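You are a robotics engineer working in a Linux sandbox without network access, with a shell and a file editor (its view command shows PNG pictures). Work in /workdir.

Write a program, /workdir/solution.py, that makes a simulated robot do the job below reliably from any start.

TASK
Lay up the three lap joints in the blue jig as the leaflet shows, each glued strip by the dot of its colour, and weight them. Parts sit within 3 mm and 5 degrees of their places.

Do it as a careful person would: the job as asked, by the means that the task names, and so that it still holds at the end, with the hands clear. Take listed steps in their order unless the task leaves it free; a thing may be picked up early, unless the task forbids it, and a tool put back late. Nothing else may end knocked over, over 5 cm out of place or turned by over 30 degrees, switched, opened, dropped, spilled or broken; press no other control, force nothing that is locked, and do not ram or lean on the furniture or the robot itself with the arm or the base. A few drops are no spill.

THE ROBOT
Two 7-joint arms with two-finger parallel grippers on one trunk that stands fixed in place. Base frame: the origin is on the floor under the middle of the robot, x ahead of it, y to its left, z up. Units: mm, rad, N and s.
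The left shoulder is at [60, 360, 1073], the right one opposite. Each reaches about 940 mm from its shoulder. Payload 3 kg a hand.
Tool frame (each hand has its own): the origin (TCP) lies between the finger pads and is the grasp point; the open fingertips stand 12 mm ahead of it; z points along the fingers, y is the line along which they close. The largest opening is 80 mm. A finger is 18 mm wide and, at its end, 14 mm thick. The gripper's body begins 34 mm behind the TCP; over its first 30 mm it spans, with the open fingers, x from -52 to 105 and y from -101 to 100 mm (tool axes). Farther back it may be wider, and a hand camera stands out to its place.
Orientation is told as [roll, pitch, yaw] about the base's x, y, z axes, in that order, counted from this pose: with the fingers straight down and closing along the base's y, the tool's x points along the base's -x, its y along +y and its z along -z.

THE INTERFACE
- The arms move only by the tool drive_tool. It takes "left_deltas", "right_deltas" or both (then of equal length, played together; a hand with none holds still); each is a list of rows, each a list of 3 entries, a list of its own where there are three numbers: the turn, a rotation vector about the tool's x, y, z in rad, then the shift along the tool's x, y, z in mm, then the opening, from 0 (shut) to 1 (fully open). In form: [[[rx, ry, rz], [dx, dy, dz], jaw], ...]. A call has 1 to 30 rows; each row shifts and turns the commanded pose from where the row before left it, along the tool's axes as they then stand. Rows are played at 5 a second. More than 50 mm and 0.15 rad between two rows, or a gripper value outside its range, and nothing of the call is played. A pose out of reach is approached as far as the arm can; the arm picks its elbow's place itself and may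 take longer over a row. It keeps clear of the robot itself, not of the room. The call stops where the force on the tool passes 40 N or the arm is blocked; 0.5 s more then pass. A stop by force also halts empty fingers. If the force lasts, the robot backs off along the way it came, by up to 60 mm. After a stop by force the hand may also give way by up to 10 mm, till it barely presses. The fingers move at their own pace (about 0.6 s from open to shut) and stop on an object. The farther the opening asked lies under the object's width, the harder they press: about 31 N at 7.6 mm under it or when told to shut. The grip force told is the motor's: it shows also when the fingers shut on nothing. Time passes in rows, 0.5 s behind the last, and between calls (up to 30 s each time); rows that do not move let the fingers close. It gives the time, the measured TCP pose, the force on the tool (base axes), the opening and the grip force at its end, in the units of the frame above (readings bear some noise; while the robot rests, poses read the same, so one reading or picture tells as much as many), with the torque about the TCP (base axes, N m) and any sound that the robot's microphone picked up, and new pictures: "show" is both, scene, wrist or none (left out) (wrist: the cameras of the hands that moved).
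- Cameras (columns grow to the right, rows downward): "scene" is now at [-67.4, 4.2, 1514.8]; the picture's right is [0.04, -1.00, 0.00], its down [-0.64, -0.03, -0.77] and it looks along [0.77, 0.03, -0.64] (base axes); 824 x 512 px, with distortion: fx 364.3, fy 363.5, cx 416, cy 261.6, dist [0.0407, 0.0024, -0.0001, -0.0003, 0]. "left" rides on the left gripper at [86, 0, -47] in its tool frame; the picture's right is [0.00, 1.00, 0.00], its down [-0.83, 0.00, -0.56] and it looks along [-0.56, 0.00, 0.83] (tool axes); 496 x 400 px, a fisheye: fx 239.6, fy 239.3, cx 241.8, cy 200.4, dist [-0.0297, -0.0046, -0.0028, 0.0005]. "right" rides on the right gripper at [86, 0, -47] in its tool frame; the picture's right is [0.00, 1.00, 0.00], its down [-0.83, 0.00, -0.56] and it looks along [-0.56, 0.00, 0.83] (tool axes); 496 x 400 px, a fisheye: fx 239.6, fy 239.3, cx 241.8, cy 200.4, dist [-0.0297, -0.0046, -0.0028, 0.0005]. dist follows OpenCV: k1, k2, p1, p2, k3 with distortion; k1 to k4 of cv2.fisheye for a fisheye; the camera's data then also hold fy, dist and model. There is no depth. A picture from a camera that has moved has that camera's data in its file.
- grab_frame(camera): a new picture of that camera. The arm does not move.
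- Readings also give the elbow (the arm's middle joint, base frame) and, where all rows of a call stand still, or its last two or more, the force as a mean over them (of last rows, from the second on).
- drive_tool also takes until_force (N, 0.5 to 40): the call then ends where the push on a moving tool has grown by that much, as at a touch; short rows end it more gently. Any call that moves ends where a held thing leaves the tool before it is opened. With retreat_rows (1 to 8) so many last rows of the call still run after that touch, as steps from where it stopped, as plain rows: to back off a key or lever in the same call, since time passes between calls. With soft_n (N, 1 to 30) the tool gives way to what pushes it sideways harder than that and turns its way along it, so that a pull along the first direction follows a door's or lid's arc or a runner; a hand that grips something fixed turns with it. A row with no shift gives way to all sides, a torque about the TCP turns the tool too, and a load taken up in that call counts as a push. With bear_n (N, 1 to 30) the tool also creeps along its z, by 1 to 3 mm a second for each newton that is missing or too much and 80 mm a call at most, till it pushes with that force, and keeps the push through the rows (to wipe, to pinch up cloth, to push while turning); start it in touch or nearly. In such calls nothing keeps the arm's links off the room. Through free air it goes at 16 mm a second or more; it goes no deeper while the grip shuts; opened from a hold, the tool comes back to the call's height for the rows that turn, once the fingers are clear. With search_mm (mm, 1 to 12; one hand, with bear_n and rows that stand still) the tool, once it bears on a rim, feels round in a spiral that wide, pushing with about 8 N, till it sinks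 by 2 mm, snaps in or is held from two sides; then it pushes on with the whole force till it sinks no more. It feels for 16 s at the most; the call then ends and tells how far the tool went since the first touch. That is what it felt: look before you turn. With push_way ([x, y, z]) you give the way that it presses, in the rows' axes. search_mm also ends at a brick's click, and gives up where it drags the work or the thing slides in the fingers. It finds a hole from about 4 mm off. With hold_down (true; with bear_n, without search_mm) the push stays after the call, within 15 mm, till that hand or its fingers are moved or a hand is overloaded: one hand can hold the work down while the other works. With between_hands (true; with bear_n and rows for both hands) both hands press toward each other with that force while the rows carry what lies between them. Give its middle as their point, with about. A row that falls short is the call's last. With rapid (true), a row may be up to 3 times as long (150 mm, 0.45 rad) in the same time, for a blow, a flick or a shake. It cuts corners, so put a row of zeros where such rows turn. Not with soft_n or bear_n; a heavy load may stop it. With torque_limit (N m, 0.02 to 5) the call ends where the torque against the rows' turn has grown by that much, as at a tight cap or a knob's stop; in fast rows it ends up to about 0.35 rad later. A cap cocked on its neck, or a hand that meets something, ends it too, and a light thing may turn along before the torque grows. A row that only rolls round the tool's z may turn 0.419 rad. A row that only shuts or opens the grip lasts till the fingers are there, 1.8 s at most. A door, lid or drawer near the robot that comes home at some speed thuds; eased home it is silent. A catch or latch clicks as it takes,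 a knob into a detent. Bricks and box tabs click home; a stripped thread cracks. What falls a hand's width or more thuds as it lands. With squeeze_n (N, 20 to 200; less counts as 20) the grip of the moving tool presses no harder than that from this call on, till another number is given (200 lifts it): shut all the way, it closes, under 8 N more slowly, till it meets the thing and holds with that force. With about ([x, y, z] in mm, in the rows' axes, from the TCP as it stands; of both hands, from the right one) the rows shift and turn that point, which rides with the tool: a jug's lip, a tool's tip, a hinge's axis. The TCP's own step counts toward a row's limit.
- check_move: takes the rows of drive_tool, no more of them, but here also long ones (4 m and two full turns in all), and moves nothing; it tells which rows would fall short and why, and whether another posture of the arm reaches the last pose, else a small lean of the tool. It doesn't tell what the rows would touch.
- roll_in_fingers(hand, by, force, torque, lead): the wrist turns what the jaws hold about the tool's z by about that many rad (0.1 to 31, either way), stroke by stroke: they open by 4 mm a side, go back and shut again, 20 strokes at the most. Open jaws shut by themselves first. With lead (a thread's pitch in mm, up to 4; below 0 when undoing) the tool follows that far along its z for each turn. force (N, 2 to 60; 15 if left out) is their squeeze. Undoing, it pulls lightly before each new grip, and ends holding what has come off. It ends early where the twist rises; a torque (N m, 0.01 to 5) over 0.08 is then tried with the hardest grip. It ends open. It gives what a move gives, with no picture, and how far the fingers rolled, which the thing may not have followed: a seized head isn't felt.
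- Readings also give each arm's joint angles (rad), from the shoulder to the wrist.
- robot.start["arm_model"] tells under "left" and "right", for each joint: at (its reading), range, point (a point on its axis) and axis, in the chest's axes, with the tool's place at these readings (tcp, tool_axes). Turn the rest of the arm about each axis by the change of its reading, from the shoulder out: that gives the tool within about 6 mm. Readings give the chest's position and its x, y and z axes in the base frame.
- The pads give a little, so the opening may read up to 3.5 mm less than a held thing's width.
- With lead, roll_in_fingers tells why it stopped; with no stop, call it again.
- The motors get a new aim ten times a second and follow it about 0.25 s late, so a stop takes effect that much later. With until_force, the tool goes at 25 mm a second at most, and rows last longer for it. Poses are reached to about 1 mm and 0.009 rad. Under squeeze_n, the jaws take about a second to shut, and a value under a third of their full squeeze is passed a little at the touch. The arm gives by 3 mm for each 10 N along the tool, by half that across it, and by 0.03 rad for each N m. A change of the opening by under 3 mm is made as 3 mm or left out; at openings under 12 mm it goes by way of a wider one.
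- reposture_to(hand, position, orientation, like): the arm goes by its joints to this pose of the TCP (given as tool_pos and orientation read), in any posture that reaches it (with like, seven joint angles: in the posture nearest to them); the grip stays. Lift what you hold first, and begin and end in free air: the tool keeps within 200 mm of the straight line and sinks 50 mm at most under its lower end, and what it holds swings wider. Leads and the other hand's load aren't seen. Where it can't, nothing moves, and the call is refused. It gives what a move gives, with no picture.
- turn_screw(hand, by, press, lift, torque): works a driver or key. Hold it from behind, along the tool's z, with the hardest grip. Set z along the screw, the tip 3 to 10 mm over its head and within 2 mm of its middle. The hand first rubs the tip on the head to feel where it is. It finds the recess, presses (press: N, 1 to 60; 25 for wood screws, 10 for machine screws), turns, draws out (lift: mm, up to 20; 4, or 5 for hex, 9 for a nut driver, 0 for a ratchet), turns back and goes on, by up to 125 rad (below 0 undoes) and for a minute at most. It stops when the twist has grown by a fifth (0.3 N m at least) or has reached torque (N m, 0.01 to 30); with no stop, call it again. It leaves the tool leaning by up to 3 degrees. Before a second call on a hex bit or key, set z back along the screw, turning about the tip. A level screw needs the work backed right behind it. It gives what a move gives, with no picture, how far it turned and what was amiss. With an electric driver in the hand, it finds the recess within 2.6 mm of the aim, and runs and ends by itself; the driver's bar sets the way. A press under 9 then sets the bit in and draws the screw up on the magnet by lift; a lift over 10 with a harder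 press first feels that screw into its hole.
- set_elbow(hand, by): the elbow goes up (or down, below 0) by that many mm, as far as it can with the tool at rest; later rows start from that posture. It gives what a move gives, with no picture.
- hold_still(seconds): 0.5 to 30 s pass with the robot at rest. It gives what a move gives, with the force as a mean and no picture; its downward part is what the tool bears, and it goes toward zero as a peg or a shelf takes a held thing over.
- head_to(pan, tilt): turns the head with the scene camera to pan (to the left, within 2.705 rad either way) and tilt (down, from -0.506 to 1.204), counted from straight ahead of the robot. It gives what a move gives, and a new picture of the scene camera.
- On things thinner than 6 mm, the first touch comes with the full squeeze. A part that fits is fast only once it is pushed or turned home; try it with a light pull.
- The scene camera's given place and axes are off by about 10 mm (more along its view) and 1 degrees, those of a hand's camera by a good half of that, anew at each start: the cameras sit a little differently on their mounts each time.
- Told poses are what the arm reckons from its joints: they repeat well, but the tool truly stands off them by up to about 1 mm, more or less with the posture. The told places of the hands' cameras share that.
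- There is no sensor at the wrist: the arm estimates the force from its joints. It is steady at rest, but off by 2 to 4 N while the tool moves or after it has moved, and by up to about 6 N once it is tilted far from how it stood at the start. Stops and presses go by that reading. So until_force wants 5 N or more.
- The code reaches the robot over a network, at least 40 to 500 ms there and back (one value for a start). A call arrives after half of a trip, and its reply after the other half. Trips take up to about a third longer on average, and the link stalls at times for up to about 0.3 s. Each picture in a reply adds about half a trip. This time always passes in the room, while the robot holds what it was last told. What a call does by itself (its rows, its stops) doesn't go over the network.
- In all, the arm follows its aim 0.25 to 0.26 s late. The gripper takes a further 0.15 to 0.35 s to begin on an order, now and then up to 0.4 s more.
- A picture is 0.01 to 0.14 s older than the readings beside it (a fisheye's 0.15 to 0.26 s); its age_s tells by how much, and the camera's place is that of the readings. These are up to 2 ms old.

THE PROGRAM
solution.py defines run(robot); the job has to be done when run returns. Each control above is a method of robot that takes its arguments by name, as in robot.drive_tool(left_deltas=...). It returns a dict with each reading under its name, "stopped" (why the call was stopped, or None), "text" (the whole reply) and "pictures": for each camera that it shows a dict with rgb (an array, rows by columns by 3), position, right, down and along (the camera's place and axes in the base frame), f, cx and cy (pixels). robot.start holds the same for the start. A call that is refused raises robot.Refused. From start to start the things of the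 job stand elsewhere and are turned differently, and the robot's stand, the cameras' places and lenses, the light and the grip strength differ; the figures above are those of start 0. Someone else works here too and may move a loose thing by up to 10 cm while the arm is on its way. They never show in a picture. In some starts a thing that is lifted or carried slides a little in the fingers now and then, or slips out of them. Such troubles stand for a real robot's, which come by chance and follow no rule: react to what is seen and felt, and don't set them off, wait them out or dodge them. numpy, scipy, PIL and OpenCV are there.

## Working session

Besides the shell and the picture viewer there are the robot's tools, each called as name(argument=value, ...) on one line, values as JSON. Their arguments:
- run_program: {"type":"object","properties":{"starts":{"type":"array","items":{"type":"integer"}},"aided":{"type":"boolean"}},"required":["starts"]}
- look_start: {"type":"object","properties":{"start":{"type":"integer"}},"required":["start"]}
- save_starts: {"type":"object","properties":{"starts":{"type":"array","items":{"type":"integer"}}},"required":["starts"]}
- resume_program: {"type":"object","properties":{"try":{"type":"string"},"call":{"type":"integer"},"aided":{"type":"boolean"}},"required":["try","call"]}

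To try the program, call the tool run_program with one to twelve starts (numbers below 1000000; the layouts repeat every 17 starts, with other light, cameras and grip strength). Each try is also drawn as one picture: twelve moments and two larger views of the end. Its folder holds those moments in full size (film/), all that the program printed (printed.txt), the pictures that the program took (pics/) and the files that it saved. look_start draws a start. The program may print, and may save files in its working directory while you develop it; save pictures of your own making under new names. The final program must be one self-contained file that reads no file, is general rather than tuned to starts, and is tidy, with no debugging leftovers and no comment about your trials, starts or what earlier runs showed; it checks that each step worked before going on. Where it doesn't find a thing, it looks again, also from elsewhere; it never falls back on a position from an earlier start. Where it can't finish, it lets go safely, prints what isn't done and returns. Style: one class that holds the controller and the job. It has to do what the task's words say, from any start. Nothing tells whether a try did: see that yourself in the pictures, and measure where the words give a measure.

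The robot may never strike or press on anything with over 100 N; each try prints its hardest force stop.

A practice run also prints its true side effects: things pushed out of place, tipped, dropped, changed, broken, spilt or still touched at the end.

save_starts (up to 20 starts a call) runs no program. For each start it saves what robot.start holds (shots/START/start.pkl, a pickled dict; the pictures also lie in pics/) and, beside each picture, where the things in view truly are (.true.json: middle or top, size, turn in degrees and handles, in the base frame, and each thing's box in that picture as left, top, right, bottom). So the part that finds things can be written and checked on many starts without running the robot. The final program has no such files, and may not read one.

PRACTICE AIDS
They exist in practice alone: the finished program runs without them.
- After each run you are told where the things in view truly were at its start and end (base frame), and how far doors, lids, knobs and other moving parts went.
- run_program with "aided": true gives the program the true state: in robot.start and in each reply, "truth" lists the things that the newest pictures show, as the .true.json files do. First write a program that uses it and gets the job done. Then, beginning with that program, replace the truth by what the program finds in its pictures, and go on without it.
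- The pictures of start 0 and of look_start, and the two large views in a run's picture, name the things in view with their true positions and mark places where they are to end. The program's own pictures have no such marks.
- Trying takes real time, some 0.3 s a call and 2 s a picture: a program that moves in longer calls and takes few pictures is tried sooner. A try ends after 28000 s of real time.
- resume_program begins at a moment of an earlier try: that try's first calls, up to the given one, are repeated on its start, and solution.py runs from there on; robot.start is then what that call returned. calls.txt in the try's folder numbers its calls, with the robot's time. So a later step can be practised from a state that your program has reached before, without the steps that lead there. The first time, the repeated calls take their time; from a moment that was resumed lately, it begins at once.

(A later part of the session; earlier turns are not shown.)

```bash
cd /workdir && cat src/00_head.py src/10_init.py src/20_body.py
```

```text
"""Lay up three lap joints in the blue bonding jig and weight them.

The leaflet's order: glued strips on the pins by their dots, spacer discs on the far pins, plain
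strips over disc and glue, the guide bar on its posts, and a weight through each hole of the bar.

Poses are 4 x 4 matrices in the base frame (mm, rad). A part's origin is the middle of its top face;
a strip's x points to its hole. The jig's origin is the middle of its rails' tops, and its x runs
along the rails, away from the dots.
"""
import itertools
from types import SimpleNamespace as Record

import cv2
import numpy as np
from scipy.ndimage import gaussian_filter1d, maximum_filter
from scipy.spatial.transform import Rotation

# The jig.
RAILS = (50.0, 0.0, -50.0)
RAIL_HEIGHT, PLATE_DROP = 24.0, 9.5
PIN_X, PIN_HEIGHT, DOT_X = 81.25, 11.5, -108.2
GUIDE_X, GUIDE_Y, GUIDE_HEIGHT = 22.0, 16.1, 10.1
POST_Y, POST_SHOULDER, POST_HEIGHT = 88.0, 26.0, 44.0

# The parts: half length, half width, height, holes as (x, radius), how far below the top the fingertips
# may reach (the best first), and the stands under each as (x, half length, half width).
SHAPES = {
    "strip": Record(a=50.0, b=12.5, height=2.0, round=False, holes=[(37.5, 3.5)],
                    depths=(7.6, 5.4, 3.4, 1.8), stands=[(0, 35, 6)]),
    "disc": Record(a=12.0, b=12.0, height=2.5, round=True, holes=[(0.0, 3.7)],
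                   depths=(8.0, 5.8, 3.8, 2.3), stands=[(0, 8, 8)]),
    "bar": Record(a=100.0, b=13.0, height=10.0, round=False,
                  holes=[(-88.0, 5.6), (-50.0, 6.6), (0.0, 6.6), (50.0, 6.6), (88.0, 5.6)],
                  depths=(14.0, 7.6, 4.0), stands=[(-70, 5, 11), (70, 5, 11)]),
    "weight": Record(a=14.5, b=14.5, height=66.0, round=True, holes=[], depths=(26.0, 20.0, 14.0), stands=[]),
}
GLUE_X, GLUE_HEIGHT, CHAMFER = -37.5, 1.3, 1.0
STRIP_COLOURS = ("green", "orange", "silver")
HEAD_HEIGHT, STEM_RADIUS = 30.0, 4.85
BOARD_HEIGHT, STAND_HEIGHT, RACK_HEIGHT = 8.0, 16.0, 46.0
LEAFLET_HALF_WIDTH, LEAFLET_HEIGHT, LEAFLET_SLOPE = 210.0, 255.0, 0.56
USUAL_BENCH = 830.0
MAP_CORNER, MAP_SIZE, MARGINS = (250, -900), (900, 1800), (2.0, 3.3, 5.0)

# The robot.
SIDE = {"left": 1.0, "right": -1.0}
SHOULDER = {hand: np.array([60.0, 360.0 * side, 1073.0]) for hand, side in SIDE.items()}
ARM_LENGTH, WRIST_OFFSET, WRIST_TO_TCP = 719.4, 88.0, 207.0
TWIST_MIDDLE, TWIST_RANGE = 0.785, 2.862
AIM_STEPS = np.array([1.0, 1.0, 1.0, *np.radians([0.5, 0.5, 0.5])])
FULL_OPENING, JAW_PLAY, LEAST_SPARE = 80.0, 9.0, 5.0
DOWN = np.diag([-1.0, 1.0, -1.0, 1.0])


def pose(x=0.0, y=0.0, z=0.0, roll=0.0, pitch=0.0, yaw=0.0):
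    cr, sr, cp, sp, cy, sy = (f(a) for a in (roll, pitch, yaw) for f in (np.cos, np.sin))
    return np.array([[cy * cp, cy * sp * sr - sy * cr, cy * sp * cr + sy * sr, x],
                     [sy * cp, sy * sp * sr + cy * cr, sy * sp * cr - cy * sr, y],
                     [-sp, cp * sr, cp * cr, z],
                     [0.0, 0.0, 0.0, 1.0]])


def numbers(frame):
    """The six arguments of pose() that give this frame."""
    return np.array([*frame[:3, 3], np.arctan2(frame[2, 1], frame[2, 2]),
                     -np.arcsin(np.clip(frame[2, 0], -1, 1)), np.arctan2(frame[1, 0], frame[0, 0])])


def apply(frame, points):
    return np.asarray(points) @ frame[:3, :3].T + frame[:3, 3]


def inverse(frame):
    return np.linalg.inv(frame)


def raised(frame, by):
    return pose(z=by) @ frame


def unit(vectors):
    return vectors / np.maximum(np.linalg.norm(vectors, axis=-1, keepdims=True), 1e-9)


def wrap(angle):
    return (angle + np.pi) % (2 * np.pi) - np.pi


def line(start, end, count):
    """Points along a straight edge, each with the edge's direction."""
    start, end = np.array(start, float), np.array(end, float)
    points = start + np.outer((np.arange(count) + 0.5) / count, end - start)
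    return np.hstack([points, np.tile(unit(end - start), (count, 1))])


def arc(x, y, z, radius, count, middle=0.0, half=np.pi):
    """Points along a level arc, each with the arc's direction: anticlockwise, unless half is negative."""
    angles = middle + half * ((2 * np.arange(count) + 1) / count - 1)
    c, s, way = np.cos(angles), np.sin(angles), np.sign(half)
    return np.stack([x + radius * c, y + radius * s, z + 0 * c, -way * s, way * c, 0 * c], 1)


def oblong(y, z, a, b, along, across):
    """The two long and the two short edges of a level rectangle, running anticlockwise."""
    return ([line((s * (a - 2), y + s * b, z), (s * (2 - a), y + s * b, z), along) for s in (1, -1)]
            + [line((s * a, y + s * (2 - b), z), (s * a, y + s * (b - 2), z), across) for s in (1, -1)])


def trunk(x, y, radius, top, foot, eye, count):
    """What shows of an upright cylinder's wall from eye: its two sides and the near part of its foot."""
    distance, facing = np.hypot(eye[0] - x, eye[1] - y), np.arctan2(eye[1] - y, eye[0] - x)
    half = np.arccos(radius / max(distance, 1.2 * radius))
    sides = [(x + radius * np.cos(angle), y + radius * np.sin(angle)) for angle in (facing - half, facing + half)]
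    return ([line((*side, top), (*side, foot + 1.5), count) for side in sides]
            + [arc(x, y, foot, radius, int(3 + 0.8 * radius), facing, 0.75 * half)])


def corners(low, high):
    return np.array(list(itertools.product(*zip(low, high))), float)


def solid(frame, a, b, is_round=False, height=0.0):
    """The corners of a block, or points on a cylinder's rims, under a frame in the middle of its top."""
    rim = arc(0, 0, 0, 1, 20)[:, :3] if is_round else corners((-1, -1, 0), (1, 1, 0))[::2]
    return apply(frame, np.vstack([rim * (a, b, 0) - (0, 0, down) for down in (0, height)]))


def gap(one, other):
    """How far apart two frames' origins are, seen from above."""
    return np.linalg.norm(one[:2, 3] - other[:2, 3])


def tilt(frame):
    return np.arccos(np.clip(frame[2, 2], -1, 1))


def levelled(frame):
    return pose(*frame[:3, 3], yaw=numbers(frame)[5])


class LapJointJob:
    """Finds the jig and the parts with the cameras, and lays the parts up one by one."""

    def __init__(self, robot):
        self.robot = robot
        self.reply = robot.start
        self.aim = {hand: self.stance(hand, self.tool_pose(robot.start, hand)) for hand in SIDE}
        self.opening = dict.fromkeys(SIDE, FULL_OPENING)
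        self.hand = None
        self.gain = {}
        self.mount = {camera: np.eye(4) for camera in (*SIDE, "scene")}
        self.bench = USUAL_BENCH
        self.jig = None
        self.seats = []
        self.loose = []
        self.stands = []
        self.fixtures = []
        self.leaflet = []
        self.failed_grasps = []
        self.grips = {}
        self.load = None

    # ------------------------------------------------------------------ the arms

    @staticmethod
    def tool_pose(reply, hand):
        return pose(*reply[hand + "_tool_pos"], *reply[hand + "_orientation"]) @ DOWN

    @property
    def tool(self):
        return self.tool_pose(self.reply, self.hand)

    @staticmethod
    def hand_boxes(narrow, wide):
        """The hand as boxes in the tool frame, for openings in that range: pads, fingers, body, camera, wrist."""
        n, w = narrow / 2, wide / 2
        boxes = [((-9, n, -6), (9, w + 14, 12)), ((-9, -w - 14, -6), (9, -n, 12)),
                 ((-12, n + 5, -34), (12, w + 24, -6)), ((-12, -w - 24, -34), (12, -n - 5, -6)),
                 ((-20, -102, -95), (20, 102, -34)), ((-24, -102, -95), (24, 102, -48)),
                 ((-52, -17, -82), (-24, 17, -42)), ((72, -15, -85), (98, 15, -45)), ((24, -15, -95), (110, 15, -58)),
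                 ((-50, -50, -250), (50, 50, -95))]
        return [(np.array(low, float), np.array(high, float)) for low, high in boxes]

    @staticmethod
    def reach(hand, tool):
        """The reach that the arm has to spare at a pose, and the wrist's twist from the middle of its range."""
        x, y, z = (SHOULDER[hand] - tool[:3, 3]) @ tool[:3, :3]
        spare = ARM_LENGTH - np.hypot(z + WRIST_TO_TCP, np.hypot(x, y) - WRIST_OFFSET)
        return spare, wrap(np.arctan2(y, x) + SIDE[hand] * TWIST_MIDDLE)

    def stance(self, hand, tool):
        """A tool pose as six numbers, with the yaw counted the way that the wrist can wind."""
        values = numbers(tool @ DOWN)
        x, y = values[:2] - SHOULDER[hand][:2]
        rough = np.arctan2(y, x) + self.reach(hand, tool)[1] - SIDE[hand] * TWIST_MIDDLE
        values[5] = rough + wrap(values[5] - rough)
        return values

    def within_reach(self, hand, stance):
        """The stance, drawn toward the shoulder if the arm is too short for it."""
        stance = np.array(stance, float)
        for _ in range(3):
            lack = max(LEAST_SPARE - 2 - self.reach(hand, pose(*stance) @ DOWN)[0], 0)
            stance[:2] += lack * unit(SHOULDER[hand][:2] - stance[:2])
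        return stance

    def drive(self, stances, step=40.0, **options):
        """Move the working hand straight from stance to stance. Tells whether it got there."""
        hand = self.hand
        path = [self.aim[hand]]
        for goal in stances:
            goal = self.within_reach(hand, goal)
            way = goal - path[-1]
            count = int(max(np.linalg.norm(way[:3]) / step, np.abs(way[3:]).sum() / 0.13)) + 1
            path += [self.within_reach(hand, goal - way * k / count) for k in reversed(range(count))]
        for first in range(0, len(path) - 1, 30):
            some = path[first:first + 31]
            moves = [DOWN @ inverse(pose(*one)) @ pose(*other) @ DOWN for one, other in zip(some, some[1:])]
            rows = [[Rotation.from_matrix(move[:3, :3]).as_rotvec().tolist(), move[:3, 3].tolist(),
                     self.opening[hand] / FULL_OPENING] for move in moves]
            self.reply = self.robot.drive_tool(**{hand + "_deltas": rows}, **options)
            self.aim[hand] = some[-1]
            reached = self.stance(hand, self.tool)
            miss = reached - some[-1]
            if self.reply["stopped"] or np.linalg.norm(miss[:3]) > 8 or np.abs(wrap(miss[3:])).max() > 0.08:
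                self.aim[hand] = reached
                return False
        return True

    def nudge(self, tool, **options):
        """Move by what lies between the measured pose and this one, in the whole steps that the arm makes."""
        way = numbers(tool @ DOWN) - numbers(self.tool @ DOWN)
        way[3:] = wrap(way[3:])
        return self.drive([self.aim[self.hand] + AIM_STEPS * np.rint(way / AIM_STEPS)], **options)

    def rise(self, by, step=15.0):
        return self.drive([self.aim[self.hand] + [0, 0, by, 0, 0, 0]], step)

    def lower(self, by, step=3.0, force=8.0):
        """Go straight down, but only till the hand meets something. Tells whether the way was free."""
        return self.drive([self.aim[self.hand] - [0, 0, by, 0, 0, 0]], step, until_force=force)

    def safe_height(self, stance):
        """The TCP's height at which the hand and its load pass over everything."""
        points = [corners(*box) for box in self.hand_boxes(0, FULL_OPENING / 2)]
        if self.load:
            points.append(solid(*self.block(self.load.kind, self.load.held)))
        hang = stance[2] - apply(pose(*stance) @ DOWN, np.vstack(points))[:, 2].min()
        tops = [solid(*self.block(part.kind, part.pose))[:, 2].max() for part in self.laid() + self.loose]
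        return max([self.bench + RACK_HEIGHT + HEAD_HEIGHT] + tops) + 10 + hang

    def travel(self, tool, opening=FULL_OPENING):
        """Go up, and across above everything, to a pose at or above this one. Empty fingers open on the way."""
        up, over = self.aim[self.hand].copy(), self.stance(self.hand, tool)
        height = max(self.safe_height(up), self.safe_height(over))
        up[2], over[2] = max(up[2], height), max(over[2], height)
        if not self.load and opening != self.opening[self.hand]:
            self.drive([up])
            self.opening[self.hand] = opening
        return self.drive([up, over], 25.0 if self.load else 40.0)

    def set_opening(self, opening):
        self.opening[self.hand] = opening
        self.drive([self.aim[self.hand]])

    def look(self):
        self.drive([self.aim[self.hand]], show="wrist")
        return self.make_view(self.reply, self.hand)

    def park(self):
        """Take the working hand back from the bench, out of the other's way."""
        self.travel(pose(430, 480 * SIDE[self.hand], 1130) @ DOWN)

    def use(self, hand):
        if hand != self.hand:
            self.park()
            self.hand = hand
```

```bash
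cd /workdir && cat src/30_vision.py src/35_jig.py
```

```text
    # ------------------------------------------------------------------ pictures

    def make_view(self, reply, camera):
        """A picture with its colours balanced, its camera's pose and what of the hand hides."""
        picture = reply["pictures"][camera]
        told = np.eye(4)
        told[:3, :3] = Rotation.from_matrix(
            np.stack([picture[key] for key in ("right", "down", "along")], 1)).as_matrix()
        told[:3, 3] = picture["position"]
        rgb = np.asarray(picture["rgb"], np.float32)
        if camera not in self.gain:
            # Most of what a camera sees is grey.
            lit = rgb[(rgb.min(-1) > 20) & (rgb.max(-1) < 245)]
            self.gain[camera] = np.median(lit.mean(1, keepdims=True) / lit, 0)
        view = Record(camera=camera, told=told, eye=told @ self.mount[camera], lens=picture,
                      image=rgb * self.gain[camera], screens=[], slopes={})
        if camera in SIDE:
            view.tool, width = self.tool_pose(reply, camera), reply[camera + "_width"]
            view.screens = [(view.tool, *box) for box in self.hand_boxes(width - 1, width + 4)[:5]]
        return view

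    @staticmethod
    def project(view, points, eye=None):
        """The pixels at which points of the base frame show."""
        eye = view.eye if eye is None else eye
        x, y, z = np.moveaxis((points - eye[:3, 3]) @ eye[:3, :3], -1, 0)
        lens = view.lens
        k = lens["dist"]
        r = np.maximum(np.hypot(x, y), 1e-9)
        if lens["model"] == "fisheye":
            t = np.minimum(np.arctan2(r, z), 1.4)
            q = t * t
            scale = t * (1 + q * (k[0] + q * (k[1] + q * (k[2] + q * k[3])))) / r
        else:
            z = np.maximum(z, 0.4 * r)
            q = (r / z) ** 2
            scale = (1 + q * (k[0] + q * k[1])) / z
        return np.stack([lens["cx"] + lens["f"] * x * scale, lens["cy"] + lens["fy"] * y * scale], -1)

    def visible(self, view, points, screens=()):
        """Which points lie in the picture, with no box (frame, low corner, high corner) before them."""
        u, v = np.moveaxis(self.project(view, points), -1, 0)
        rows, columns = view.image.shape[:2]
        seen = (u > 5) & (u < columns - 6) & (v > 5) & (v < rows - 6)
        if view.camera in SIDE:
            seen &= np.hypot(u - view.lens["cx"], v - view.lens["cy"]) < 0.96 * view.lens["f"]
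        for frame, low, high in (*view.screens, *screens):
            into = inverse(frame)
            eye = apply(into, view.eye[:3, 3])
            ray = apply(into, points) - eye
            ray[np.abs(ray) < 1e-9] = 1e-9
            one, other = (low - eye) / ray, (high - eye) / ray
            enters, leaves = np.minimum(one, other).max(-1), np.maximum(one, other).min(-1)
            seen &= ~((enters < leaves) & (enters < 1) & (leaves > 0))
        return seen

    @staticmethod
    def pixels(image, at):
        at = np.asarray(at, np.float32)
        return cv2.remap(image, at[..., 0], at[..., 1], cv2.INTER_LINEAR, borderMode=cv2.BORDER_REPLICATE)

    def colours(self, view, frame, spots):
        """The colours at those spots of a frame that the picture shows."""
        points = apply(frame, spots)
        found = self.pixels(view.image, self.project(view, points)[None])[0]
        return found[self.visible(view, points)]

    def from_above(self, view, middle, height, size, step):
        """The picture redrawn as a map of a level plane: image, mask and each cell's place."""
        offsets = np.arange(-size / 2, size / 2, step)
        x, y = np.meshgrid(middle[0] + offsets, middle[1] + offsets)
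        places = np.stack([x, y, np.full_like(x, height)], -1)
        return self.pixels(view.image, self.project(view, places)), self.visible(view, places), places

    @staticmethod
    def slopes(image, blur):
        """Products of the image's slopes, summed over the colours: xx, xy and yy."""
        smooth = cv2.GaussianBlur(image, (0, 0), blur)
        dx, dy = (cv2.Sobel(smooth, cv2.CV_32F, *order, scale=1 / 8) for order in ((1, 0), (0, 1)))
        return np.stack([(dx * dx).sum(-1), (dx * dy).sum(-1), (dy * dy).sum(-1)], -1)

    @staticmethod
    def edge_worth(slopes, tx, ty):
        """From 0 to 1: how clearly the slopes show an edge that runs along (tx, ty)."""
        xx, xy, yy = np.moveaxis(slopes, -1, 0)
        across = np.sqrt(np.maximum(xx * ty * ty - 2 * xy * tx * ty + yy * tx * tx, 0))
        along = np.sqrt(np.maximum(xx + yy - across * across, 0))
        clear = np.maximum(across - 1.5 * along, 0)
        return clear / (clear + 6)

    @staticmethod
    def tint(colours):
        """The name of the colour of a patch, judged where glare has washed it out least."""
        if len(colours) < 3:
            return None
        depth = np.ptp(colours, axis=1) / (colours.max(1) + 10)
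        red, green, blue = np.median(colours[depth >= np.percentile(depth, 60)], 0)
        top = max(red, green, blue) + 10
        if min(green - red, 2 * (green - blue)) > 0.14 * top:
            return "green"
        if red - blue < 0.2 * top:
            return "silver"
        share = (green - blue) / (red - blue)
        return "red" if share < 0.2 else "orange"

    def face_tint(self, views, frame, spots):
        return self.tint(np.vstack([self.colours(view, frame, spots) for view in views]))

    # ------------------------------------------------------------------ fitting outlines

    @staticmethod
    def jig_outline(eye, close):
        """The jig's edges. Close by, the laid strips hide its rails, but its pins and posts show well."""
        pegs = [trunk(0, y, 7.9, POST_SHOULDER - 3, -PLATE_DROP, eye, 6) for y in (POST_Y, -POST_Y)]
        if close:
            pegs += [trunk(0, y, 3.9, POST_HEIGHT - 9, POST_SHOULDER, eye, 4) for y in (POST_Y, -POST_Y)]
            for y, s in itertools.product(RAILS, (1, -1)):
                pegs.append(trunk(s * PIN_X, y, 2.9, 6, 0, eye, 3) + [arc(s * PIN_X, y, PIN_HEIGHT - 0.3, 1.4, 4)])
                pegs += [trunk(s * GUIDE_X, v, 3, 5, -PLATE_DROP, eye, 5) + [arc(s * GUIDE_X, v, GUIDE_HEIGHT, 1.4, 4)]
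                         for v in (y + GUIDE_Y, y - GUIDE_Y)]
        return ([(run, PLATE_DROP) for y in RAILS for run in oblong(y, 0, 96.1, 8.05, 24, 4)]
                + [(arc(DOT_X, y, -PLATE_DROP, 8, 14), 0) for y in RAILS]
                + [(run, 0) for run in oblong(0, -PLATE_DROP - 1.1, 119.6, 99.5, 16, 16)]
                + [(np.vstack(peg), 0) for peg in pegs])

    @staticmethod
    def weight_outline(eye, stem):
        """A weight's edges: its head's rims and wall, and what of its stem the head leaves in view."""
        radius, out = SHAPES["weight"].a, np.hypot(eye[0], eye[1])
        half = np.pi if eye[2] > 0 else 1.1
        runs = [arc(0, 0, -0.5, radius - 0.3, int(9 * half), np.arctan2(eye[1], eye[0]), half)]
        if out > 2 * radius:
            runs += trunk(0, 0, radius - 0.15, -2, 0.7 - HEAD_HEIGHT, eye, 10)
            hidden = HEAD_HEIGHT + 2 + radius * max(eye[2] + HEAD_HEIGHT, 0) / (out - radius)
            if stem and hidden < 60:
                runs += trunk(0, 0, STEM_RADIUS, -hidden, -SHAPES["weight"].height, eye, 10)
        return [(run, 0) for run in runs]

    def outline(self, kind, eye):
        """A thing's edges as seen from eye, in its own frame: runs of points, each with the height of its side."""
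        if kind in ("jig", "close jig"):
            return self.jig_outline(eye, kind == "close jig")
        if kind in ("weight", "bare weight"):
            return self.weight_outline(eye, kind == "bare weight")
        shape = SHAPES[kind]
        rim = [arc(0, 0, 0, shape.a, 36)] if shape.round else oblong(0, 0, shape.a, shape.b, 24, 8)
        return [(run, shape.height) for run in rim + [arc(x, 0, 0, r, 14, half=-np.pi) for x, r in shape.holes]]

    def samples(self, view, kind, frame, screens, lower=False):
        """The outline's points: own places, pixels, directions in the picture, run numbers, and which are in view.

        With lower, they lie on the other edge that may show there: the foot of a side that faces the camera,
        the top of a strip's glue, or the inner rim of a chamfer.
        """
        eye = apply(inverse(frame), view.eye[:3, 3])
        runs = self.outline(kind, eye)
        table = np.vstack([points for points, _ in runs])
        run = np.repeat(np.arange(len(runs)), [len(points) for points, _ in runs])
        own, way = table[:, :3], table[:, 3:]
        if lower:
            facing = np.cross(eye - own, way)[:, 2] > 0
            glue = (own[:, 0] < GLUE_X) & (kind == "strip")
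            chamfer = CHAMFER * (run >= 4) * (kind == "bar")
            own += chamfer[:, None] * np.cross(way, (0, 0, 1))
            own[:, 2] += np.where(facing, -np.array([height for _, height in runs])[run], GLUE_HEIGHT * glue - chamfer)
        at = self.project(view, apply(frame, own))
        along = unit(self.project(view, apply(frame, own + 0.2 * way)) - at)
        return own, at, along, run, self.visible(view, apply(frame, own), screens)

    def edges(self, view, kind, frame, reach, screens=()):
        """For each point of the outline in view, the clearest edge within reach pixels across it."""
        own, at, along, run, seen = (np.concatenate(pair) for pair in zip(
            *(self.samples(view, kind, frame, screens, lower) for lower in (False, True))))
        across = along @ np.array([[0.0, 1.0], [-1.0, 0.0]])
        steps = np.arange(-reach - 3, reach + 3.1, 0.5)
        lines = at[:, None] + steps[:, None] * across[:, None]
        profile = np.mean([self.pixels(view.image, lines + k * along[:, None]) for k in (-1, 0, 1)], 0)
        slope = 2 * np.linalg.norm(gaussian_filter1d(profile, 1.6, axis=1, order=1, mode="nearest"), axis=2)
        worth = (np.where(slope == maximum_filter(slope, (1, 3)), slope, 0) / (1 + (steps / reach) ** 2))[:, 6:-6]
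        best = worth.argmax(1) + 6
        before, top, after = (slope[np.arange(len(own)), best + k] for k in (-1, 0, 1))
        offset = steps[best] + 0.25 * np.clip((before - after) / (before - 2 * top + after - 1e-6), -1, 1)
        good = (top > 5) & (top >= before) & (top >= after)
        # Of a side's upper and lower edge, the clearer one counts.
        count = len(own) // 2
        pick = np.arange(count) + count * (worth.max(1) * seen).reshape(2, count).argmax(0)
        pick = pick[seen[:count]]
        return Record(own=own[pick], at=(at + offset[:, None] * across)[pick], across=across[pick],
                      offset=offset[pick], good=good[pick], run=run[pick])

    def misses(self, view, found, frame, eye=None):
        away = self.project(view, apply(frame, found.own), eye) - found.at
        return (away * found.across).sum(1)[found.good]

    @staticmethod
    def solve(errors, values, spread, scale):
        """Robust least squares, with each value drawn to zero as its spread says."""
        for _ in range(4):
            now = errors(values)
            rates = np.stack([errors(values + step) - now for step in np.eye(len(values)) * 1e-4], 1) * 1e4
            trusted = rates.T / (1 + (now / scale) ** 2)
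            values = values - np.linalg.solve(trusted @ rates + np.diag(spread ** -2.0),
                                              trusted @ now + values / spread ** 2)
        return values

    def fit(self, kind, frame, views, spread, screens=(), reaches=(4, 2.5, 2)):
        """Pull an outline onto the pictures' edges. Gives its pose and how well it is borne out."""
        values = np.zeros(6)
        for reach in reaches:
            found = [self.edges(view, kind, frame @ pose(*values), reach, screens) for view in views]
            values = self.solve(
                lambda v: np.concatenate([self.misses(view, f, frame @ pose(*v)) for view, f in zip(views, found)]),
                values, np.maximum(spread, 1e-5), reach / 4)
        frame = frame @ pose(*values)
        found = [self.edges(view, kind, frame, 2, screens) for view in views]
        hit = np.concatenate([f.good & (np.abs(f.offset) < 1.3) for f in found])
        run = np.concatenate([f.run for f in found])
        shares = {int(r): hit[run == r].mean() for r in np.unique(run) if (run == r).sum() >= 4}
        return Record(pose=frame, shares=shares, support=np.mean(list(shares.values())) if len(hit) >= 20 else 0.0)

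    def best_of(self, kind, frames, views, screens=(), blur=1.2):
        """Of poses near the first one, that whose outline lies best on the pictures' edges."""
        frames = np.array(frames)
        scores = np.zeros(len(frames))
        for view in views:
            own, _, along, run, seen = self.samples(view, kind, frames[0], screens)
            if not seen.any():
                continue
            own, along, run = own[seen], along[seen], run[seen]
            if blur not in view.slopes:
                view.slopes[blur] = self.slopes(view.image, blur)
            for first in range(0, len(frames), 2000):
                some = frames[first:first + 2000]
                at = self.project(view, own @ some[:, :3, :3].transpose(0, 2, 1) + some[:, None, :3, 3])
                worth = self.edge_worth(self.pixels(view.slopes[blur], at), *along.T)
                scores[first:first + 2000] += worth @ np.bincount(run)[run] ** -0.5
        return frames[scores.argmax()]

    def climb(self, kind, frame, views, spread, screens=()):
        """Shift and tilt a pose by ever smaller random steps, keeping those that fit the pictures better."""
        chance = np.random.default_rng(0)
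        pivot = pose(z=-min(SHAPES[kind.split()[-1]].height, HEAD_HEIGHT) / 2)
        for share, blur in ((1, 2), (1, 2), (0.6, 2), (0.6, 1.2), (0.35, 1.2), (0.2, 1.2)):
            steps = chance.normal(size=(900, 6)) * (chance.random((900, 6)) < 0.6) * spread * share
            moves = pivot @ np.array([np.eye(4)] + [pose(*step) for step in steps]) @ inverse(pivot)
            frame = self.best_of(kind, frame @ moves, views, screens, blur)
        return frame

    @staticmethod
    def around(frame, **ranges):
        """The frame itself, then a grid of poses about it; each range is (how far, step)."""
        axes = [np.arange(-far, far + step / 2, step) for far, step in ranges.values()]
        return [frame] + [frame @ pose(**dict(zip(ranges, values))) for values in itertools.product(*axes)]

    def sweep(self, kind, view, middle, rest, count):
        """Where a picture looks most like the outline of a part that has the height and lean of the pose rest."""
        step = 1.5
        image, seen, places = self.from_above(view, middle, rest[2, 3], 480, step)
        slopes = self.slopes(image, 0.9)
        worth = [np.where(seen, self.edge_worth(slopes, np.cos(a), np.sin(a)), 0.2).astype(np.float32)
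                 for a in np.arange(24) * np.pi / 24]
        runs = [run[::2] for run, _ in self.outline(kind, 1e6 * rest[2, :3])]
        table = (np.vstack(runs).reshape(-1, 3) @ rest[:3, :3].T).reshape(-1, 6)
        share = np.concatenate([np.full(len(run), len(run) ** -0.5, np.float32) for run in runs])
        rim, n = int(np.abs(table[:, :2]).max() / step) + 4, len(image)
        worth = [np.pad(w, rim) for w in worth]
        yaws = {"strip": range(0, 360, 3), "bar": range(0, 180, 2), "bare weight": range(0, 360, 5)}.get(kind, [0])
        best, best_yaw = np.zeros((n, n), np.float32), np.zeros((n, n))
        for yaw in np.radians(yaws):
            shifts = np.rint(apply(pose(yaw=yaw), table[:, :3])[:, :2] / step).astype(int) + rim
            ways = np.rint((np.arctan2(table[:, 4], table[:, 3]) + yaw) * 24 / np.pi).astype(int) % 24
            score = sum(s * worth[way][j:j + n, i:i + n] for (i, j), way, s in zip(shifts, ways, share))
            best_yaw[score > best] = yaw
            best = np.maximum(best, score)
        tops = np.argwhere((best == maximum_filter(best, 15)) & (best > 0.33 * share.sum()) & seen)
        tops = sorted(map(tuple, tops), key=lambda cell: -best[cell])[:count]
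        return [pose(*places[cell][:2], yaw=best_yaw[cell]) @ rest for cell in tops]

    # ------------------------------------------------------------------ the jig

    def spot_jig(self, view, middle, size):
        """Where a picture shows a blue plate with three pale rails, up to a half turn; or None."""
        step, height = 3.0, self.bench + RAIL_HEIGHT - 4
        image, seen, places = self.from_above(view, middle, height, size, step)
        blue = np.clip((image[..., 2] - image[..., 0]) / (image.sum(-1) + 30), 0, 0.15) * seen
        x, y = np.meshgrid(*[np.arange(-56, 57) * step] * 2)
        best, found = 0.55, None
        for yaw in np.radians(np.arange(0, 180, 3)):
            u, v = np.abs(x * np.cos(yaw) + y * np.sin(yaw)), np.abs(y * np.cos(yaw) - x * np.sin(yaw))
            model = (u < 120) & (v < 100) & ~((u < 96) & ((v < 8) | (np.abs(v - RAILS[0]) < 8)))
            model = cv2.GaussianBlur(model.astype(np.float32), (0, 0), 1)
            match = cv2.matchTemplate(blue.astype(np.float32) + 1e-4 * image[..., 1] / 255, model, cv2.TM_CCOEFF_NORMED)
            _, score, _, (i, j) = cv2.minMaxLoc(match)
            if score > best:
                best, found = score, pose(*places[j + 56, i + 56, :2], self.bench + RAIL_HEIGHT, yaw=yaw)
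        return found

    def match_jig(self, view, guess):
        """The jig's pose in a hand picture, from a guess that may be a half turn and 2 cm off."""
        fits = []
        for height in (0, -9, 9):
            near = self.around(raised(guess, height), x=(21, 1.5), y=(21, 1.5), yaw=(0.06, 0.02))
            start = self.best_of("jig", near, [view])
            fits += [self.fit("jig", start @ pose(yaw=turn), [view], (9, 9, 9, 0.02, 0.02, 0.1), (), (6, 4, 2.5, 2))
                     for turn in (0, np.pi)]
            if max(fit.support for fit in fits) > 0.9:
                break
        return max(fits, key=lambda fit: fit.support)

    def calibrate(self, hand, views, jigs):
        """Find the hand camera's true mount and the jig's pose from several pictures of the jig."""
        level = pose(*np.mean([jig[:3, 3] for jig in jigs], 0), yaw=numbers(jigs[0])[5])
        found = [self.edges(view, "jig", jig, 2) for view, jig in zip(views, jigs)]
        values, spread = np.zeros(10), np.array([6, 6, 6, 0.012, 0.012, 0.012, 20, 20, 20, 0.05])

        def errors(v):
            jig, mount = level @ pose(*v[6:9], yaw=v[9]), pose(*v[:6])
            return np.concatenate([self.misses(view, f, jig, view.told @ mount) for view, f in zip(views, found)])

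        for scale in (8, 2, 1):
            values = self.solve(errors, values, spread, scale)
        self.mount[hand] = pose(*values[:6])
        for view in views:
            view.eye = view.told @ self.mount[hand]
        return level @ pose(*values[6:9], yaw=values[9]), np.median(np.abs(errors(values)))

    def glimpse_jig(self):
        """The jig's rough pose, from the head's camera."""
        for pan, down in ((0, 0.7), (0.5, 0.7), (-0.5, 0.7), (0, 0.5), (0, 0.95), (0.25, 0.6), (-0.25, 0.6)):
            self.reply = self.robot.head_to(pan=pan, tilt=down)
            jig = self.spot_jig(self.make_view(self.reply, "scene"), (700, 0), 1400)
            if jig is not None:
                return jig
        raise RuntimeError("the jig was not found")

    def look_at(self, spot, yaw, pitch, back, height):
        """A picture of a spot on the bench, with the TCP that far back from it and above the bench."""
        shoulder = SHOULDER[self.hand][:2]
        out = np.array(spot[:2]) - back * np.array([np.cos(yaw), np.sin(yaw)]) - shoulder
        place = shoulder + unit(out) * min(np.linalg.norm(out), 740)
        self.travel(pose(*place, self.bench + height, 0, pitch, yaw) @ DOWN)
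        return self.look()

    def measure_jig(self, guess):
        """Look at the jig from four sides, to find both it and the working hand's camera. Gives the pictures."""
        for lift in (0, 15, 30):
            views, jigs, side = [], [], SIDE[self.hand]
            heading = np.arctan2(*(guess[:2, 3] - SHOULDER[self.hand][:2])[::-1])
            for turn, pitch, back, height in ((0, 0, 20, 170), (-1.6, 0.3, 0, 135), (0, -0.4, 90, 130), (1.3, 0, 20, 145)):
                view = self.look_at(guess[:3, 3], heading + side * turn, pitch, back, height + lift)
                spotted = self.spot_jig(view, guess[:2, 3], 640)
                fit = self.match_jig(view, guess if spotted is None else spotted)
                if fit.support > 0.8:
                    guess = pose(*fit.pose[:2, 3], guess[2, 3], yaw=numbers(fit.pose)[5])
                    views.append(view)
                    jigs.append(fit.pose)
            if len(views) >= 3 and all(gap(jig, guess) < 25 and jig[:3, 0] @ guess[:3, 0] > 0.99 for jig in jigs):
                jig, residue = self.calibrate(self.hand, views, jigs)
                if residue < 0.7:
                    self.jig, self.bench = jig, jig[2, 3] - RAIL_HEIGHT
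                    return views
            if not views:
                self.park()
                guess = self.glimpse_jig()
        raise RuntimeError("the jig could not be measured")

    def find_leaflet(self, views):
        """The leaflet that leans behind the jig, as steps of blocks. Its foot is a long pale edge on the bench."""
        step = 2.0
        maps = [self.from_above(view, self.jig[:2, 3] + (180, 0), self.bench, 1000, step) for view in views]
        places = maps[0][2]
        pale = sum(image.min(-1) * seen for image, seen, _ in maps) / np.maximum(sum(seen for _, seen, _ in maps), 1)
        behind = np.abs(places[..., 0] - self.jig[0, 3] - 220) < 120
        x, y = np.meshgrid(*[np.arange(-110, 111) * step] * 2)
        best, foot = 35.0, None
        for yaw in np.radians(np.arange(-30, 31)):
            u, v = x * np.cos(yaw) + y * np.sin(yaw), y * np.cos(yaw) - x * np.sin(yaw)
            model = np.sign(u) * (np.abs(u) < 12) * (np.abs(v) < LEAFLET_HALF_WIDTH)
            _, score, _, (i, j) = cv2.minMaxLoc(cv2.filter2D(pale, -1, 2 * model / np.abs(model).sum()) * behind)
            if score > best:
                best, foot = score, pose(*places[j, i], yaw=yaw)
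        heights = np.arange(0, LEAFLET_HEIGHT, 5) if foot is not None else []
        return [(foot @ pose(50 + LEAFLET_SLOPE * z, 0, z), 50, LEAFLET_HALF_WIDTH + 5) for z in heights]

    def list_seats(self, views):
        """The places of the parts in the jig's frame, in the leaflet's order, the farthest rail first."""
        rails = sorted(RAILS, key=lambda y: -apply(self.jig, (0, y, 0))[0])
        dots = {y: self.face_tint(views, self.jig, arc(DOT_X, y, -PLATE_DROP, 4, 8)[:, :3]) for y in rails}
        if set(dots.values()) != set(STRIP_COLOURS):
            return []

        def seat(name, kind, place, clear_at, colour=None, glued=False):
            """clear_at is the height above the rails at which the part is free of its pins or hole."""
            entry = clear_at + SHAPES[kind].height - place[2, 3]
            return Record(name=name, kind=kind, place=place, entry=entry, colour=colour, glued=glued, filled=False)

        x = PIN_X - SHAPES["strip"].holes[0][0]
        return ([seat(f"glued {dots[y]} strip", "strip", pose(-x, y, 2, yaw=np.pi), PIN_HEIGHT, dots[y], True) for y in rails]
                + [seat(f"disc of the {dots[y]} joint", "disc", pose(PIN_X, y, 2.5), PIN_HEIGHT) for y in rails]
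                + [seat(f"plain {dots[y]} strip", "strip", pose(x, y, 4.5), PIN_HEIGHT, dots[y]) for y in rails]
                + [seat("guide bar", "bar", pose(0, 0, 36, yaw=np.pi / 2), POST_HEIGHT)]
                + [seat(f"weight on the {dots[y]} joint", "weight", pose(0, y, 70.5), 36) for y in rails])
```

```bash
cd /workdir && cat src/40_find.py src/50_plan.py
```

```text
    # ------------------------------------------------------------------ loose parts

    def glue_step(self, views, frame):
        """How sharply the colour changes where a glued strip's glue begins."""
        steps = [0.0]
        for view in views:
            glue, near, far = (self.colours(view, frame, [(GLUE_X + d, y, 0) for y in range(-8, 9, 2)])
                               for d in (-3.5, 3, 9.5))
            if len(glue) == len(near) == len(far) > 4:
                glue, near, far = (np.median(patch, 0) for patch in (glue, near, far))
                steps.append(np.linalg.norm(glue - near) - np.linalg.norm(near - far))
        return max(steps)

    def colour_of(self, kind, frame, views):
        """The colour that shows where such a part would be, or None if no such part has it."""
        if kind == "weight":
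            spots = [(0, 0, -z) for z in range(0, 26, 2)]
        elif kind == "disc":
            spots = arc(0, 0, 0, 8, 12)[:, :3]
        else:
            spots = [(x, y, 0) for x in range(-30, 31, 6) for y in (-9, 9)]
        colour = self.face_tint(views, frame, spots)
        return colour if colour in {"strip": STRIP_COLOURS, "disc": ("red",), "bar": ("silver",),
                                    "weight": ("orange",)}[kind] else None

    @staticmethod
    def looks(kind, frame):
        """The name of the outline that a loose part shows: an upright weight's stem is in a hole."""
        return "bare weight" if kind == "weight" and tilt(frame) > 0.3 else kind

    @staticmethod
    def apart(kind, one, other):
        """How far apart two poses of a part are, at its ends, whichever way round it lies."""
        shape = SHAPES[kind]
        ends = [(0, 0, -3), (0, 0, -12)] if kind == "weight" else [(s * (shape.a - 12), 0, 0) for s in (1, -1)]
        return min(np.linalg.norm(apply(one, ends) - apply(other, ends[::way]), axis=1).max() for way in (1, -1))

    @staticmethod
    def screen(kind, frame):
        """A part as a box that hides what lies behind it."""
        shape = SHAPES[kind]
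        high = np.array([shape.a + 1, shape.b + 1, 0.5])
        return frame, -high - (0, 0, min(shape.height, HEAD_HEIGHT)), high

    def identify(self, kind, guess, views, others=None):
        """The part that the pictures show at about this pose, or None. Among others, it may lie at any tilt."""
        screens = [self.screen(other.kind, other.pose) for other in others or () if other.kind in ("bar", "weight")]
        fit = self.fit(self.looks(kind, guess), guess, views, (4, 4, 1.5, 0.005, 0.005, 0.08), screens)
        level = tilt(guess) < 0.3
        if others is not None and fit.support < 0.95:
            spread = {"strip": (3, 3, 4, 0.35, 0.14, 0.05), "disc": (3, 3, 4, 0.3, 0.3, 0),
                      "bar": (3, 3, 5, 0.25, 0.1, 0.03), "weight": (4, 4, 4, 0.15, 0.25, 0)}[kind]
            start = self.climb(self.looks(kind, guess), guess, views, spread, screens)
            tilted = self.fit(self.looks(kind, guess), start, views, 0.4 * np.array(spread), screens, (3, 2, 2))
            if tilted.support > fit.support + 0.05:
                fit, level = tilted, False
        if fit.support < 0.75 or (kind == "strip" and fit.shares.get(4, 0) < 0.6):
            return None
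        colour = self.colour_of(kind, fit.pose, views)
        glued = kind == "strip" and self.glue_step(views, fit.pose) > 25
        return colour and Record(kind=kind, pose=levelled(fit.pose) if level else fit.pose, level=level,
                                 support=fit.support, colour=colour if kind == "strip" else None, glued=glued)

    def distinct(self, parts):
        """The parts without those that are laid or that were found twice."""
        kept = []
        for part in sorted(filter(None, parts), key=lambda part: -part.support):
            if all(other.kind != part.kind or self.apart(part.kind, other.pose, part.pose) > least
                   for others, least in ((kept, 14), (self.laid(), 5)) for other in others):
                kept.append(part)
        return kept

    def detect(self, views, middle):
        """The loose parts that lie level on their stands, a board or the bench, near a spot."""
        found = []
        for (kind, shape), view in itertools.product(SHAPES.items(), views[:2]):
            levels = [RACK_HEIGHT + HEAD_HEIGHT - shape.height] if kind == "weight" else [STAND_HEIGHT, BOARD_HEIGHT, 0]
            for level in levels:
                for guess in self.sweep(kind, view, middle, pose(z=self.bench + level + shape.height), 9):
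                    part = self.identify(kind, guess, views)
                    if part and abs(part.pose[2, 3] - guess[2, 3]) < 4:
                        found.append(part)
        return self.distinct(found)

    def detect_fallen(self, seat, views, middle, others):
        """Parts for this seat that lie anyhow among the others: askew, on the jig, or on their side."""
        kind, found, tried = seat.kind, [], []
        if kind == "weight":
            rests = [pose(z=self.bench + z, pitch=lean) for z, lean in (
                (15, 1.57), (23, 1.57), (31, 1.57), (42, 1.57), (35, 1.1), (55, 1.1), (60, 0.6), (80, 0.6), (95, 0))]
        else:
            rests = [pose(z=self.bench + z) for z in (6, 15, 24, 33) + (44, 56) * (kind == "bar")]
        for view, rest in itertools.product(views, rests):
            for guess in self.sweep(self.looks(kind, rest), view, middle, rest, 14):
                known = [part.pose for part in others + found if part.kind == kind] + tried
                colour = self.colour_of(kind, guess, [view])
                if colour and seat.colour in (colour, None) and all(self.apart(kind, guess, old) > 7 for old in known):
                    tried.append(guess)
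                    found += filter(None, [self.identify(kind, guess, views, others)])
        return found

    def scan(self, spot, turn=0.0):
        """Look at a part of the bench from above and aslant, and note what lies there now."""
        distance = {hand: np.linalg.norm(spot[:2] - SHOULDER[hand][:2]) for hand in SIDE}
        if distance[self.hand] > 790:
            self.use(min(SIDE, key=distance.get))
        views = [self.look_at(spot, turn, 0.1, 20, 170), self.look_at(spot, turn + 0.3, -0.3, 90, 150)]
        if self.stands:
            views.append(self.look_at(spot, turn - SIDE[self.hand], 0, 10, 130))
        before, found = self.loose, self.detect(views, spot)
        if self.stands:
            # What is not plainly on its stand may have fallen, and lie at a tilt.
            self.note([part for part in found if self.at_home(part)], before, spot)
            others = self.loose + self.laid()
            found = [part if self.at_home(part) else self.identify(part.kind, part.pose, views, others)
                     for part in found]
            for seat in {self.sort(seat): seat for seat in self.lacking()}.values():
                found += self.detect_fallen(seat, views, spot, others)
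        self.note(self.distinct(found), before, spot)

    def at_home(self, part):
        return any(stand.kind == part.kind and self.apart(part.kind, stand.pose, part.pose) < 4 for stand in self.stands)

    def note(self, found, before, spot):
        """Take these as the loose parts near the spot, and keep those known before that lie beyond it."""
        self.loose = list(found)
        for old in before:
            same = [part for part in found if part.kind == old.kind and self.apart(old.kind, part.pose, old.pose) < 12]
            for part in same:
                # Glare can wash out both a strip's colour and its glue, but never adds them.
                part.glued = part.glued or old.glued
                part.colour = old.colour if part.colour == "silver" else part.colour
            if not same and np.abs(old.pose[:2, 3] - spot[:2]).max() > 170:
                self.loose.append(old)

    @staticmethod
    def sort(thing):
        return thing.kind, thing.colour, thing.glued

    def parts_for(self, seat):
        return [part for part in self.loose if self.sort(part) == self.sort(seat)]

    def lacking(self):
        """The empty seats for which too few parts are known."""
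        empty = [seat for seat in self.seats if not seat.filled]
        return [seat for seat in empty
                if len(self.parts_for(seat)) < sum(self.sort(other) == self.sort(seat) for other in empty)]

    def search(self, spots):
        """Scan these spots, then the whole bench and from other sides, till no part is lacking."""
        x, y = self.jig[:2, 3]
        rounds = [(np.array(spot), turn) for turn in (0.0, -0.7) for spot in spots]
        rounds += [(np.array([x + dx, y + dy]), turn) for dx, turn, row in (
            (0, 0.4, (290, -290, 0)), (-30, -0.3, (450, 150, -150, -450)), (-130, 0.0, (-300, 0, 300))) for dy in row]
        for spot, turn in rounds:
            if not self.lacking():
                break
            self.scan(spot, turn)

    def note_fixtures(self):
        """Note what the parts are seen to rest on: their stands, the weights' rack and the two boards."""
        for part in self.loose:
            shape = SHAPES[part.kind]
            top = pose(*part.pose[:2, 3], self.bench + STAND_HEIGHT, yaw=numbers(part.pose)[5])
            self.fixtures += [(top @ pose(x), a, b, shape.round) for x, a, b in shape.stands]
            self.stands.append(Record(kind=part.kind, pose=raised(top, shape.height) if shape.stands else part.pose))
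        for kinds, height, rims in ((("weight",), RACK_HEIGHT, (6, 0)), (("strip",), BOARD_HEIGHT, (10, 25)),
                                    (("weight", "disc", "bar"), BOARD_HEIGHT, (10, 22))):
            points = [solid(*self.block(part.kind, part.pose))[:, :2] for part in self.loose if part.kind in kinds]
            if points:
                middle, size, angle = cv2.minAreaRect(np.vstack(points).astype(np.float32))
                frame = pose(*middle, self.bench + height, yaw=np.radians(angle + 90 * (size[1] > size[0])))
                self.fixtures.append((frame, max(size) / 2 + rims[0], min(size) / 2 + rims[1]))

    # ------------------------------------------------------------------ planning grips

    def laid(self):
        """The parts that are in the jig, with their poses in the base frame."""
        return [Record(kind=seat.kind, pose=self.jig @ seat.place) for seat in self.seats if seat.filled]

    @staticmethod
    def block(kind, frame):
        shape = SHAPES[kind]
        return frame, shape.a, shape.b, shape.round, shape.height

    def blocks(self, without):
        """What stands on the bench, each as the arguments of solid()."""
        blocks = [(self.jig @ pose(z=-PLATE_DROP), 120, 100)] + self.leaflet + self.fixtures
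        for y, side in itertools.product(RAILS, (1, -1)):
            blocks += [(self.jig @ pose(48 * side, y), 48, 8),
                       (self.jig @ pose(PIN_X * side, y, PIN_HEIGHT), 3, 3, True),
                       (self.jig @ pose(GUIDE_X * side, y + GUIDE_Y, GUIDE_HEIGHT), 2.8, 2.8, True),
                       (self.jig @ pose(GUIDE_X * side, y - GUIDE_Y, GUIDE_HEIGHT), 2.8, 2.8, True)]
        for y in (POST_Y, -POST_Y):
            blocks += [(self.jig @ pose(0, y, POST_SHOULDER), 8, 8, True),
                       (self.jig @ pose(0, y, POST_HEIGHT), 4, 4, True)]
        return blocks + [self.block(part.kind, part.pose) for part in self.laid() + self.loose if part is not without]

    def ground(self, margin, without=None):
        """A map of heights, a cell to the millimetre, with everything widened by the margin."""
        heights = np.full(MAP_SIZE[::-1], self.bench, np.float32)
        solids = [solid(frame, a + margin, b + margin, *more) for frame, a, b, *more in self.blocks(without)]
        for points in sorted(solids, key=lambda points: points[:, 2].max()):
            hull = cv2.convexHull(np.rint(8 * (points[:, :2] - MAP_CORNER)).astype(np.int32))
            cv2.fillConvexPoly(heights, hull, float(points[:, 2].max()), shift=3)
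        return heights

    @staticmethod
    def surface(low, high, step):
        """Points on the faces of a box."""
        axes = [np.linspace(a, b, int((b - a) / step) + 2) for a, b in zip(low, high)]
        points = np.stack(np.meshgrid(*axes), -1).reshape(-1, 3)
        return points[((points <= low) | (points >= high)).any(1)]

    def hand_cloud(self, kind):
        """Points on the hand's surface as it opens round such a part; all but the pads keep 2 mm off."""
        width = 2 * SHAPES[kind].b
        return np.vstack([self.surface(low - 2 * (number > 1), high + 2 * (number > 1), max(4, -high[2] / 6))
                          for number, (low, high) in enumerate(self.hand_boxes(width, width + JAW_PLAY))])

    @staticmethod
    def clearance(heights, points):
        i, j = np.clip(np.rint(points[:, :2] - MAP_CORNER).astype(int), 0, np.array(MAP_SIZE) - 1).T
        return (points[:, 2] - heights[j, i]).min()

    def settle(self, part):
        """Lift a part's pose out of what lies under it, as the pictures tell heights least well."""
        shape = SHAPES[part.kind]
        if part.kind == "weight":
            body = solid(part.pose, shape.a, shape.b, True, HEAD_HEIGHT)
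        else:
            share = 0.7 if shape.round else 1.0
            under = np.array([shape.a * share, shape.b * share, -shape.height])
            body = apply(part.pose, self.surface(under * (-1, -1, 1), under, 3))
        sunk = -self.clearance(self.ground(-2, part), body)
        if 0 < sunk < 3:
            part.pose = raised(part.pose, sunk)

    @staticmethod
    def fingertips(tool):
        return apply(tool, [(0, 20, 12), (0, -20, 12)])

    def pose_cost(self, hand, tool, cloud, grounds):
        """How awkward it is to work at this pose; infinite if the hand cannot."""
        spare, twist = self.reach(hand, tool)
        if abs(twist) > TWIST_RANGE - 0.02 or spare < LEAST_SPARE:
            return np.inf
        if self.clearance(grounds[0], apply(tool, cloud[::23])) < 0:
            return np.inf
        points = apply(tool, cloud)
        spare, room = min(spare, self.reach(hand, raised(tool, 45))[0]), self.clearance(grounds[0], points)
        if spare < LEAST_SPARE or room < 0:
            return np.inf
        tips = self.fingertips(tool)
        failures = sum(min(np.abs(tips - old).max(), np.abs(tips[::-1] - old).max()) < 9 for old in self.failed_grasps)
        camera_out = max(tool[0, 0], 0)
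        return (0.3 * max(25 - spare, 0) + 20 * max(abs(twist) - TWIST_RANGE + 0.2, 0) + 0.3 * abs(twist)
                + 4 * camera_out + 3 * (room < 1.5) + 8 * failures
                + sum(2 * (self.clearance(wider, points) < 0) for wider in grounds[1:]))

    @staticmethod
    def list_grips(kind):
        """Ways to hold a part, the plainest first: each a cost and the tool's pose in the part's frame."""
        shape, grips = SHAPES[kind], []
        sides = (0, np.pi) if kind == "strip" else (0,)
        offsets = {"strip": range(-46, 47, 4), "bar": (0, -25, 25, -50, 50)}.get(kind, (0,))
        pitches = range(-75, 76, 5) if kind == "weight" else range(-50, 51, 5)
        rolls = (0,) if kind == "weight" else {s * r for s in (1, -1) for r in (0, 3, 5, 7, 12, 18, 25, 33, 42)}
        for side, offset, pitch, roll, depth in itertools.product(sides, offsets, pitches, rolls, shape.depths):
            p, r = np.radians(pitch), np.radians(roll)
            height = 12 * np.cos(p) + 9 * abs(np.sin(p)) - shape.b * abs(np.sin(r)) - depth
            # A leaning hand is shifted so that the middle of what the pads cover lies at the offset.
            shift = np.sin(p) * max(12 - depth / 2, 3) * shape.round
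            grip = pose(offset, roll=r, yaw=side) @ pose(shift, 0, height, pitch=p) @ DOWN
            cost = (0.25 * abs(pitch) + 0.3 * max(-10 - pitch, 0) + 0.8 * max(pitch - 35, 0) + 0.4 * abs(roll)
                    + 2.0 * shape.depths.index(depth) + 0.1 * abs(offset) * (kind == "bar"))
            if kind == "strip":
                # A strip is best held near its hole, and with the camera over that end.
                cost += 0.08 * abs(offset - 14) + 0.5 * max(abs(offset) - 30, 0) + 2.5 * (side == 0)
            grips.append((cost, grip))
        return sorted(grips, key=lambda entry: entry[0])

    @staticmethod
    def upright(kind, grip):
        """The grip, turned with the part about its length till the fingers close level, as for setting it aside."""
        lean = np.arctan(grip[2, 1] / grip[1, 1])
        return pose(z=SHAPES[kind].b * abs(np.sin(lean)), roll=-lean) @ grip

    def best_spot(self, hand, kind, frames, grip, cloud, grounds):
        """The cheapest of these poses and of their turns under which the part looks the same: cost, pose, turn."""
        spins = {"strip": [0], "bar": [0, np.pi]}.get(kind, np.radians(np.arange(0, 360, 6)))
        return min(((self.pose_cost(hand, frame @ pose(yaw=spin) @ grip, cloud, grounds), frame, spin)
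                    for frame in frames for spin in spins), key=lambda spot: spot[0], default=(np.inf, None, 0))

    def free_stands(self, kind, without=None):
        """The poses in which such a part could be set on a stand that nothing else lies on."""
        heights, shape = self.ground(1, without), SHAPES[kind]
        top = self.surface(np.array([-shape.a, -shape.b, 0]), np.array([shape.a, shape.b, 0]), 4)
        return [stand.pose @ pose(yaw=turn) for stand in self.stands for turn in (0, np.pi)[:1 + (kind == "strip")]
                if stand.kind == kind and self.clearance(heights, apply(stand.pose, top)) > 1.6]

    def plan(self, part, goal=None):
        """The best way to take a part from where it lies to the goal pose, or else to a free stand; or None."""
        kind, cloud = part.kind, self.hand_cloud(part.kind)
        self.settle(part)
        grounds = [self.ground(margin, part) for margin in MARGINS]
        goals = self.free_stands(kind, part) if goal is None else [goal]
        if kind not in self.grips:
            self.grips[kind] = self.list_grips(kind)
        best = Record(cost=np.inf)
        for (cost, grip), hand in itertools.product(self.grips[kind], SIDE):
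            if cost >= best.cost:
                break
            take_cost, _, take_spin = self.best_spot(hand, kind, [part.pose], grip, cloud, grounds)
            if cost + take_cost < best.cost:
                put_grip = self.upright(kind, grip) if goal is None else grip
                put_cost, _, put_spin = self.best_spot(hand, kind, goals, put_grip, cloud, grounds)
                cost += put_cost + take_cost + (hand != self.hand)
                if cost < best.cost:
                    best = Record(cost=cost, part=part, hand=hand, grip=grip, take_spin=take_spin, put_spin=put_spin,
                                  aside=goal is None)
        return best if best.cost < np.inf else None
```

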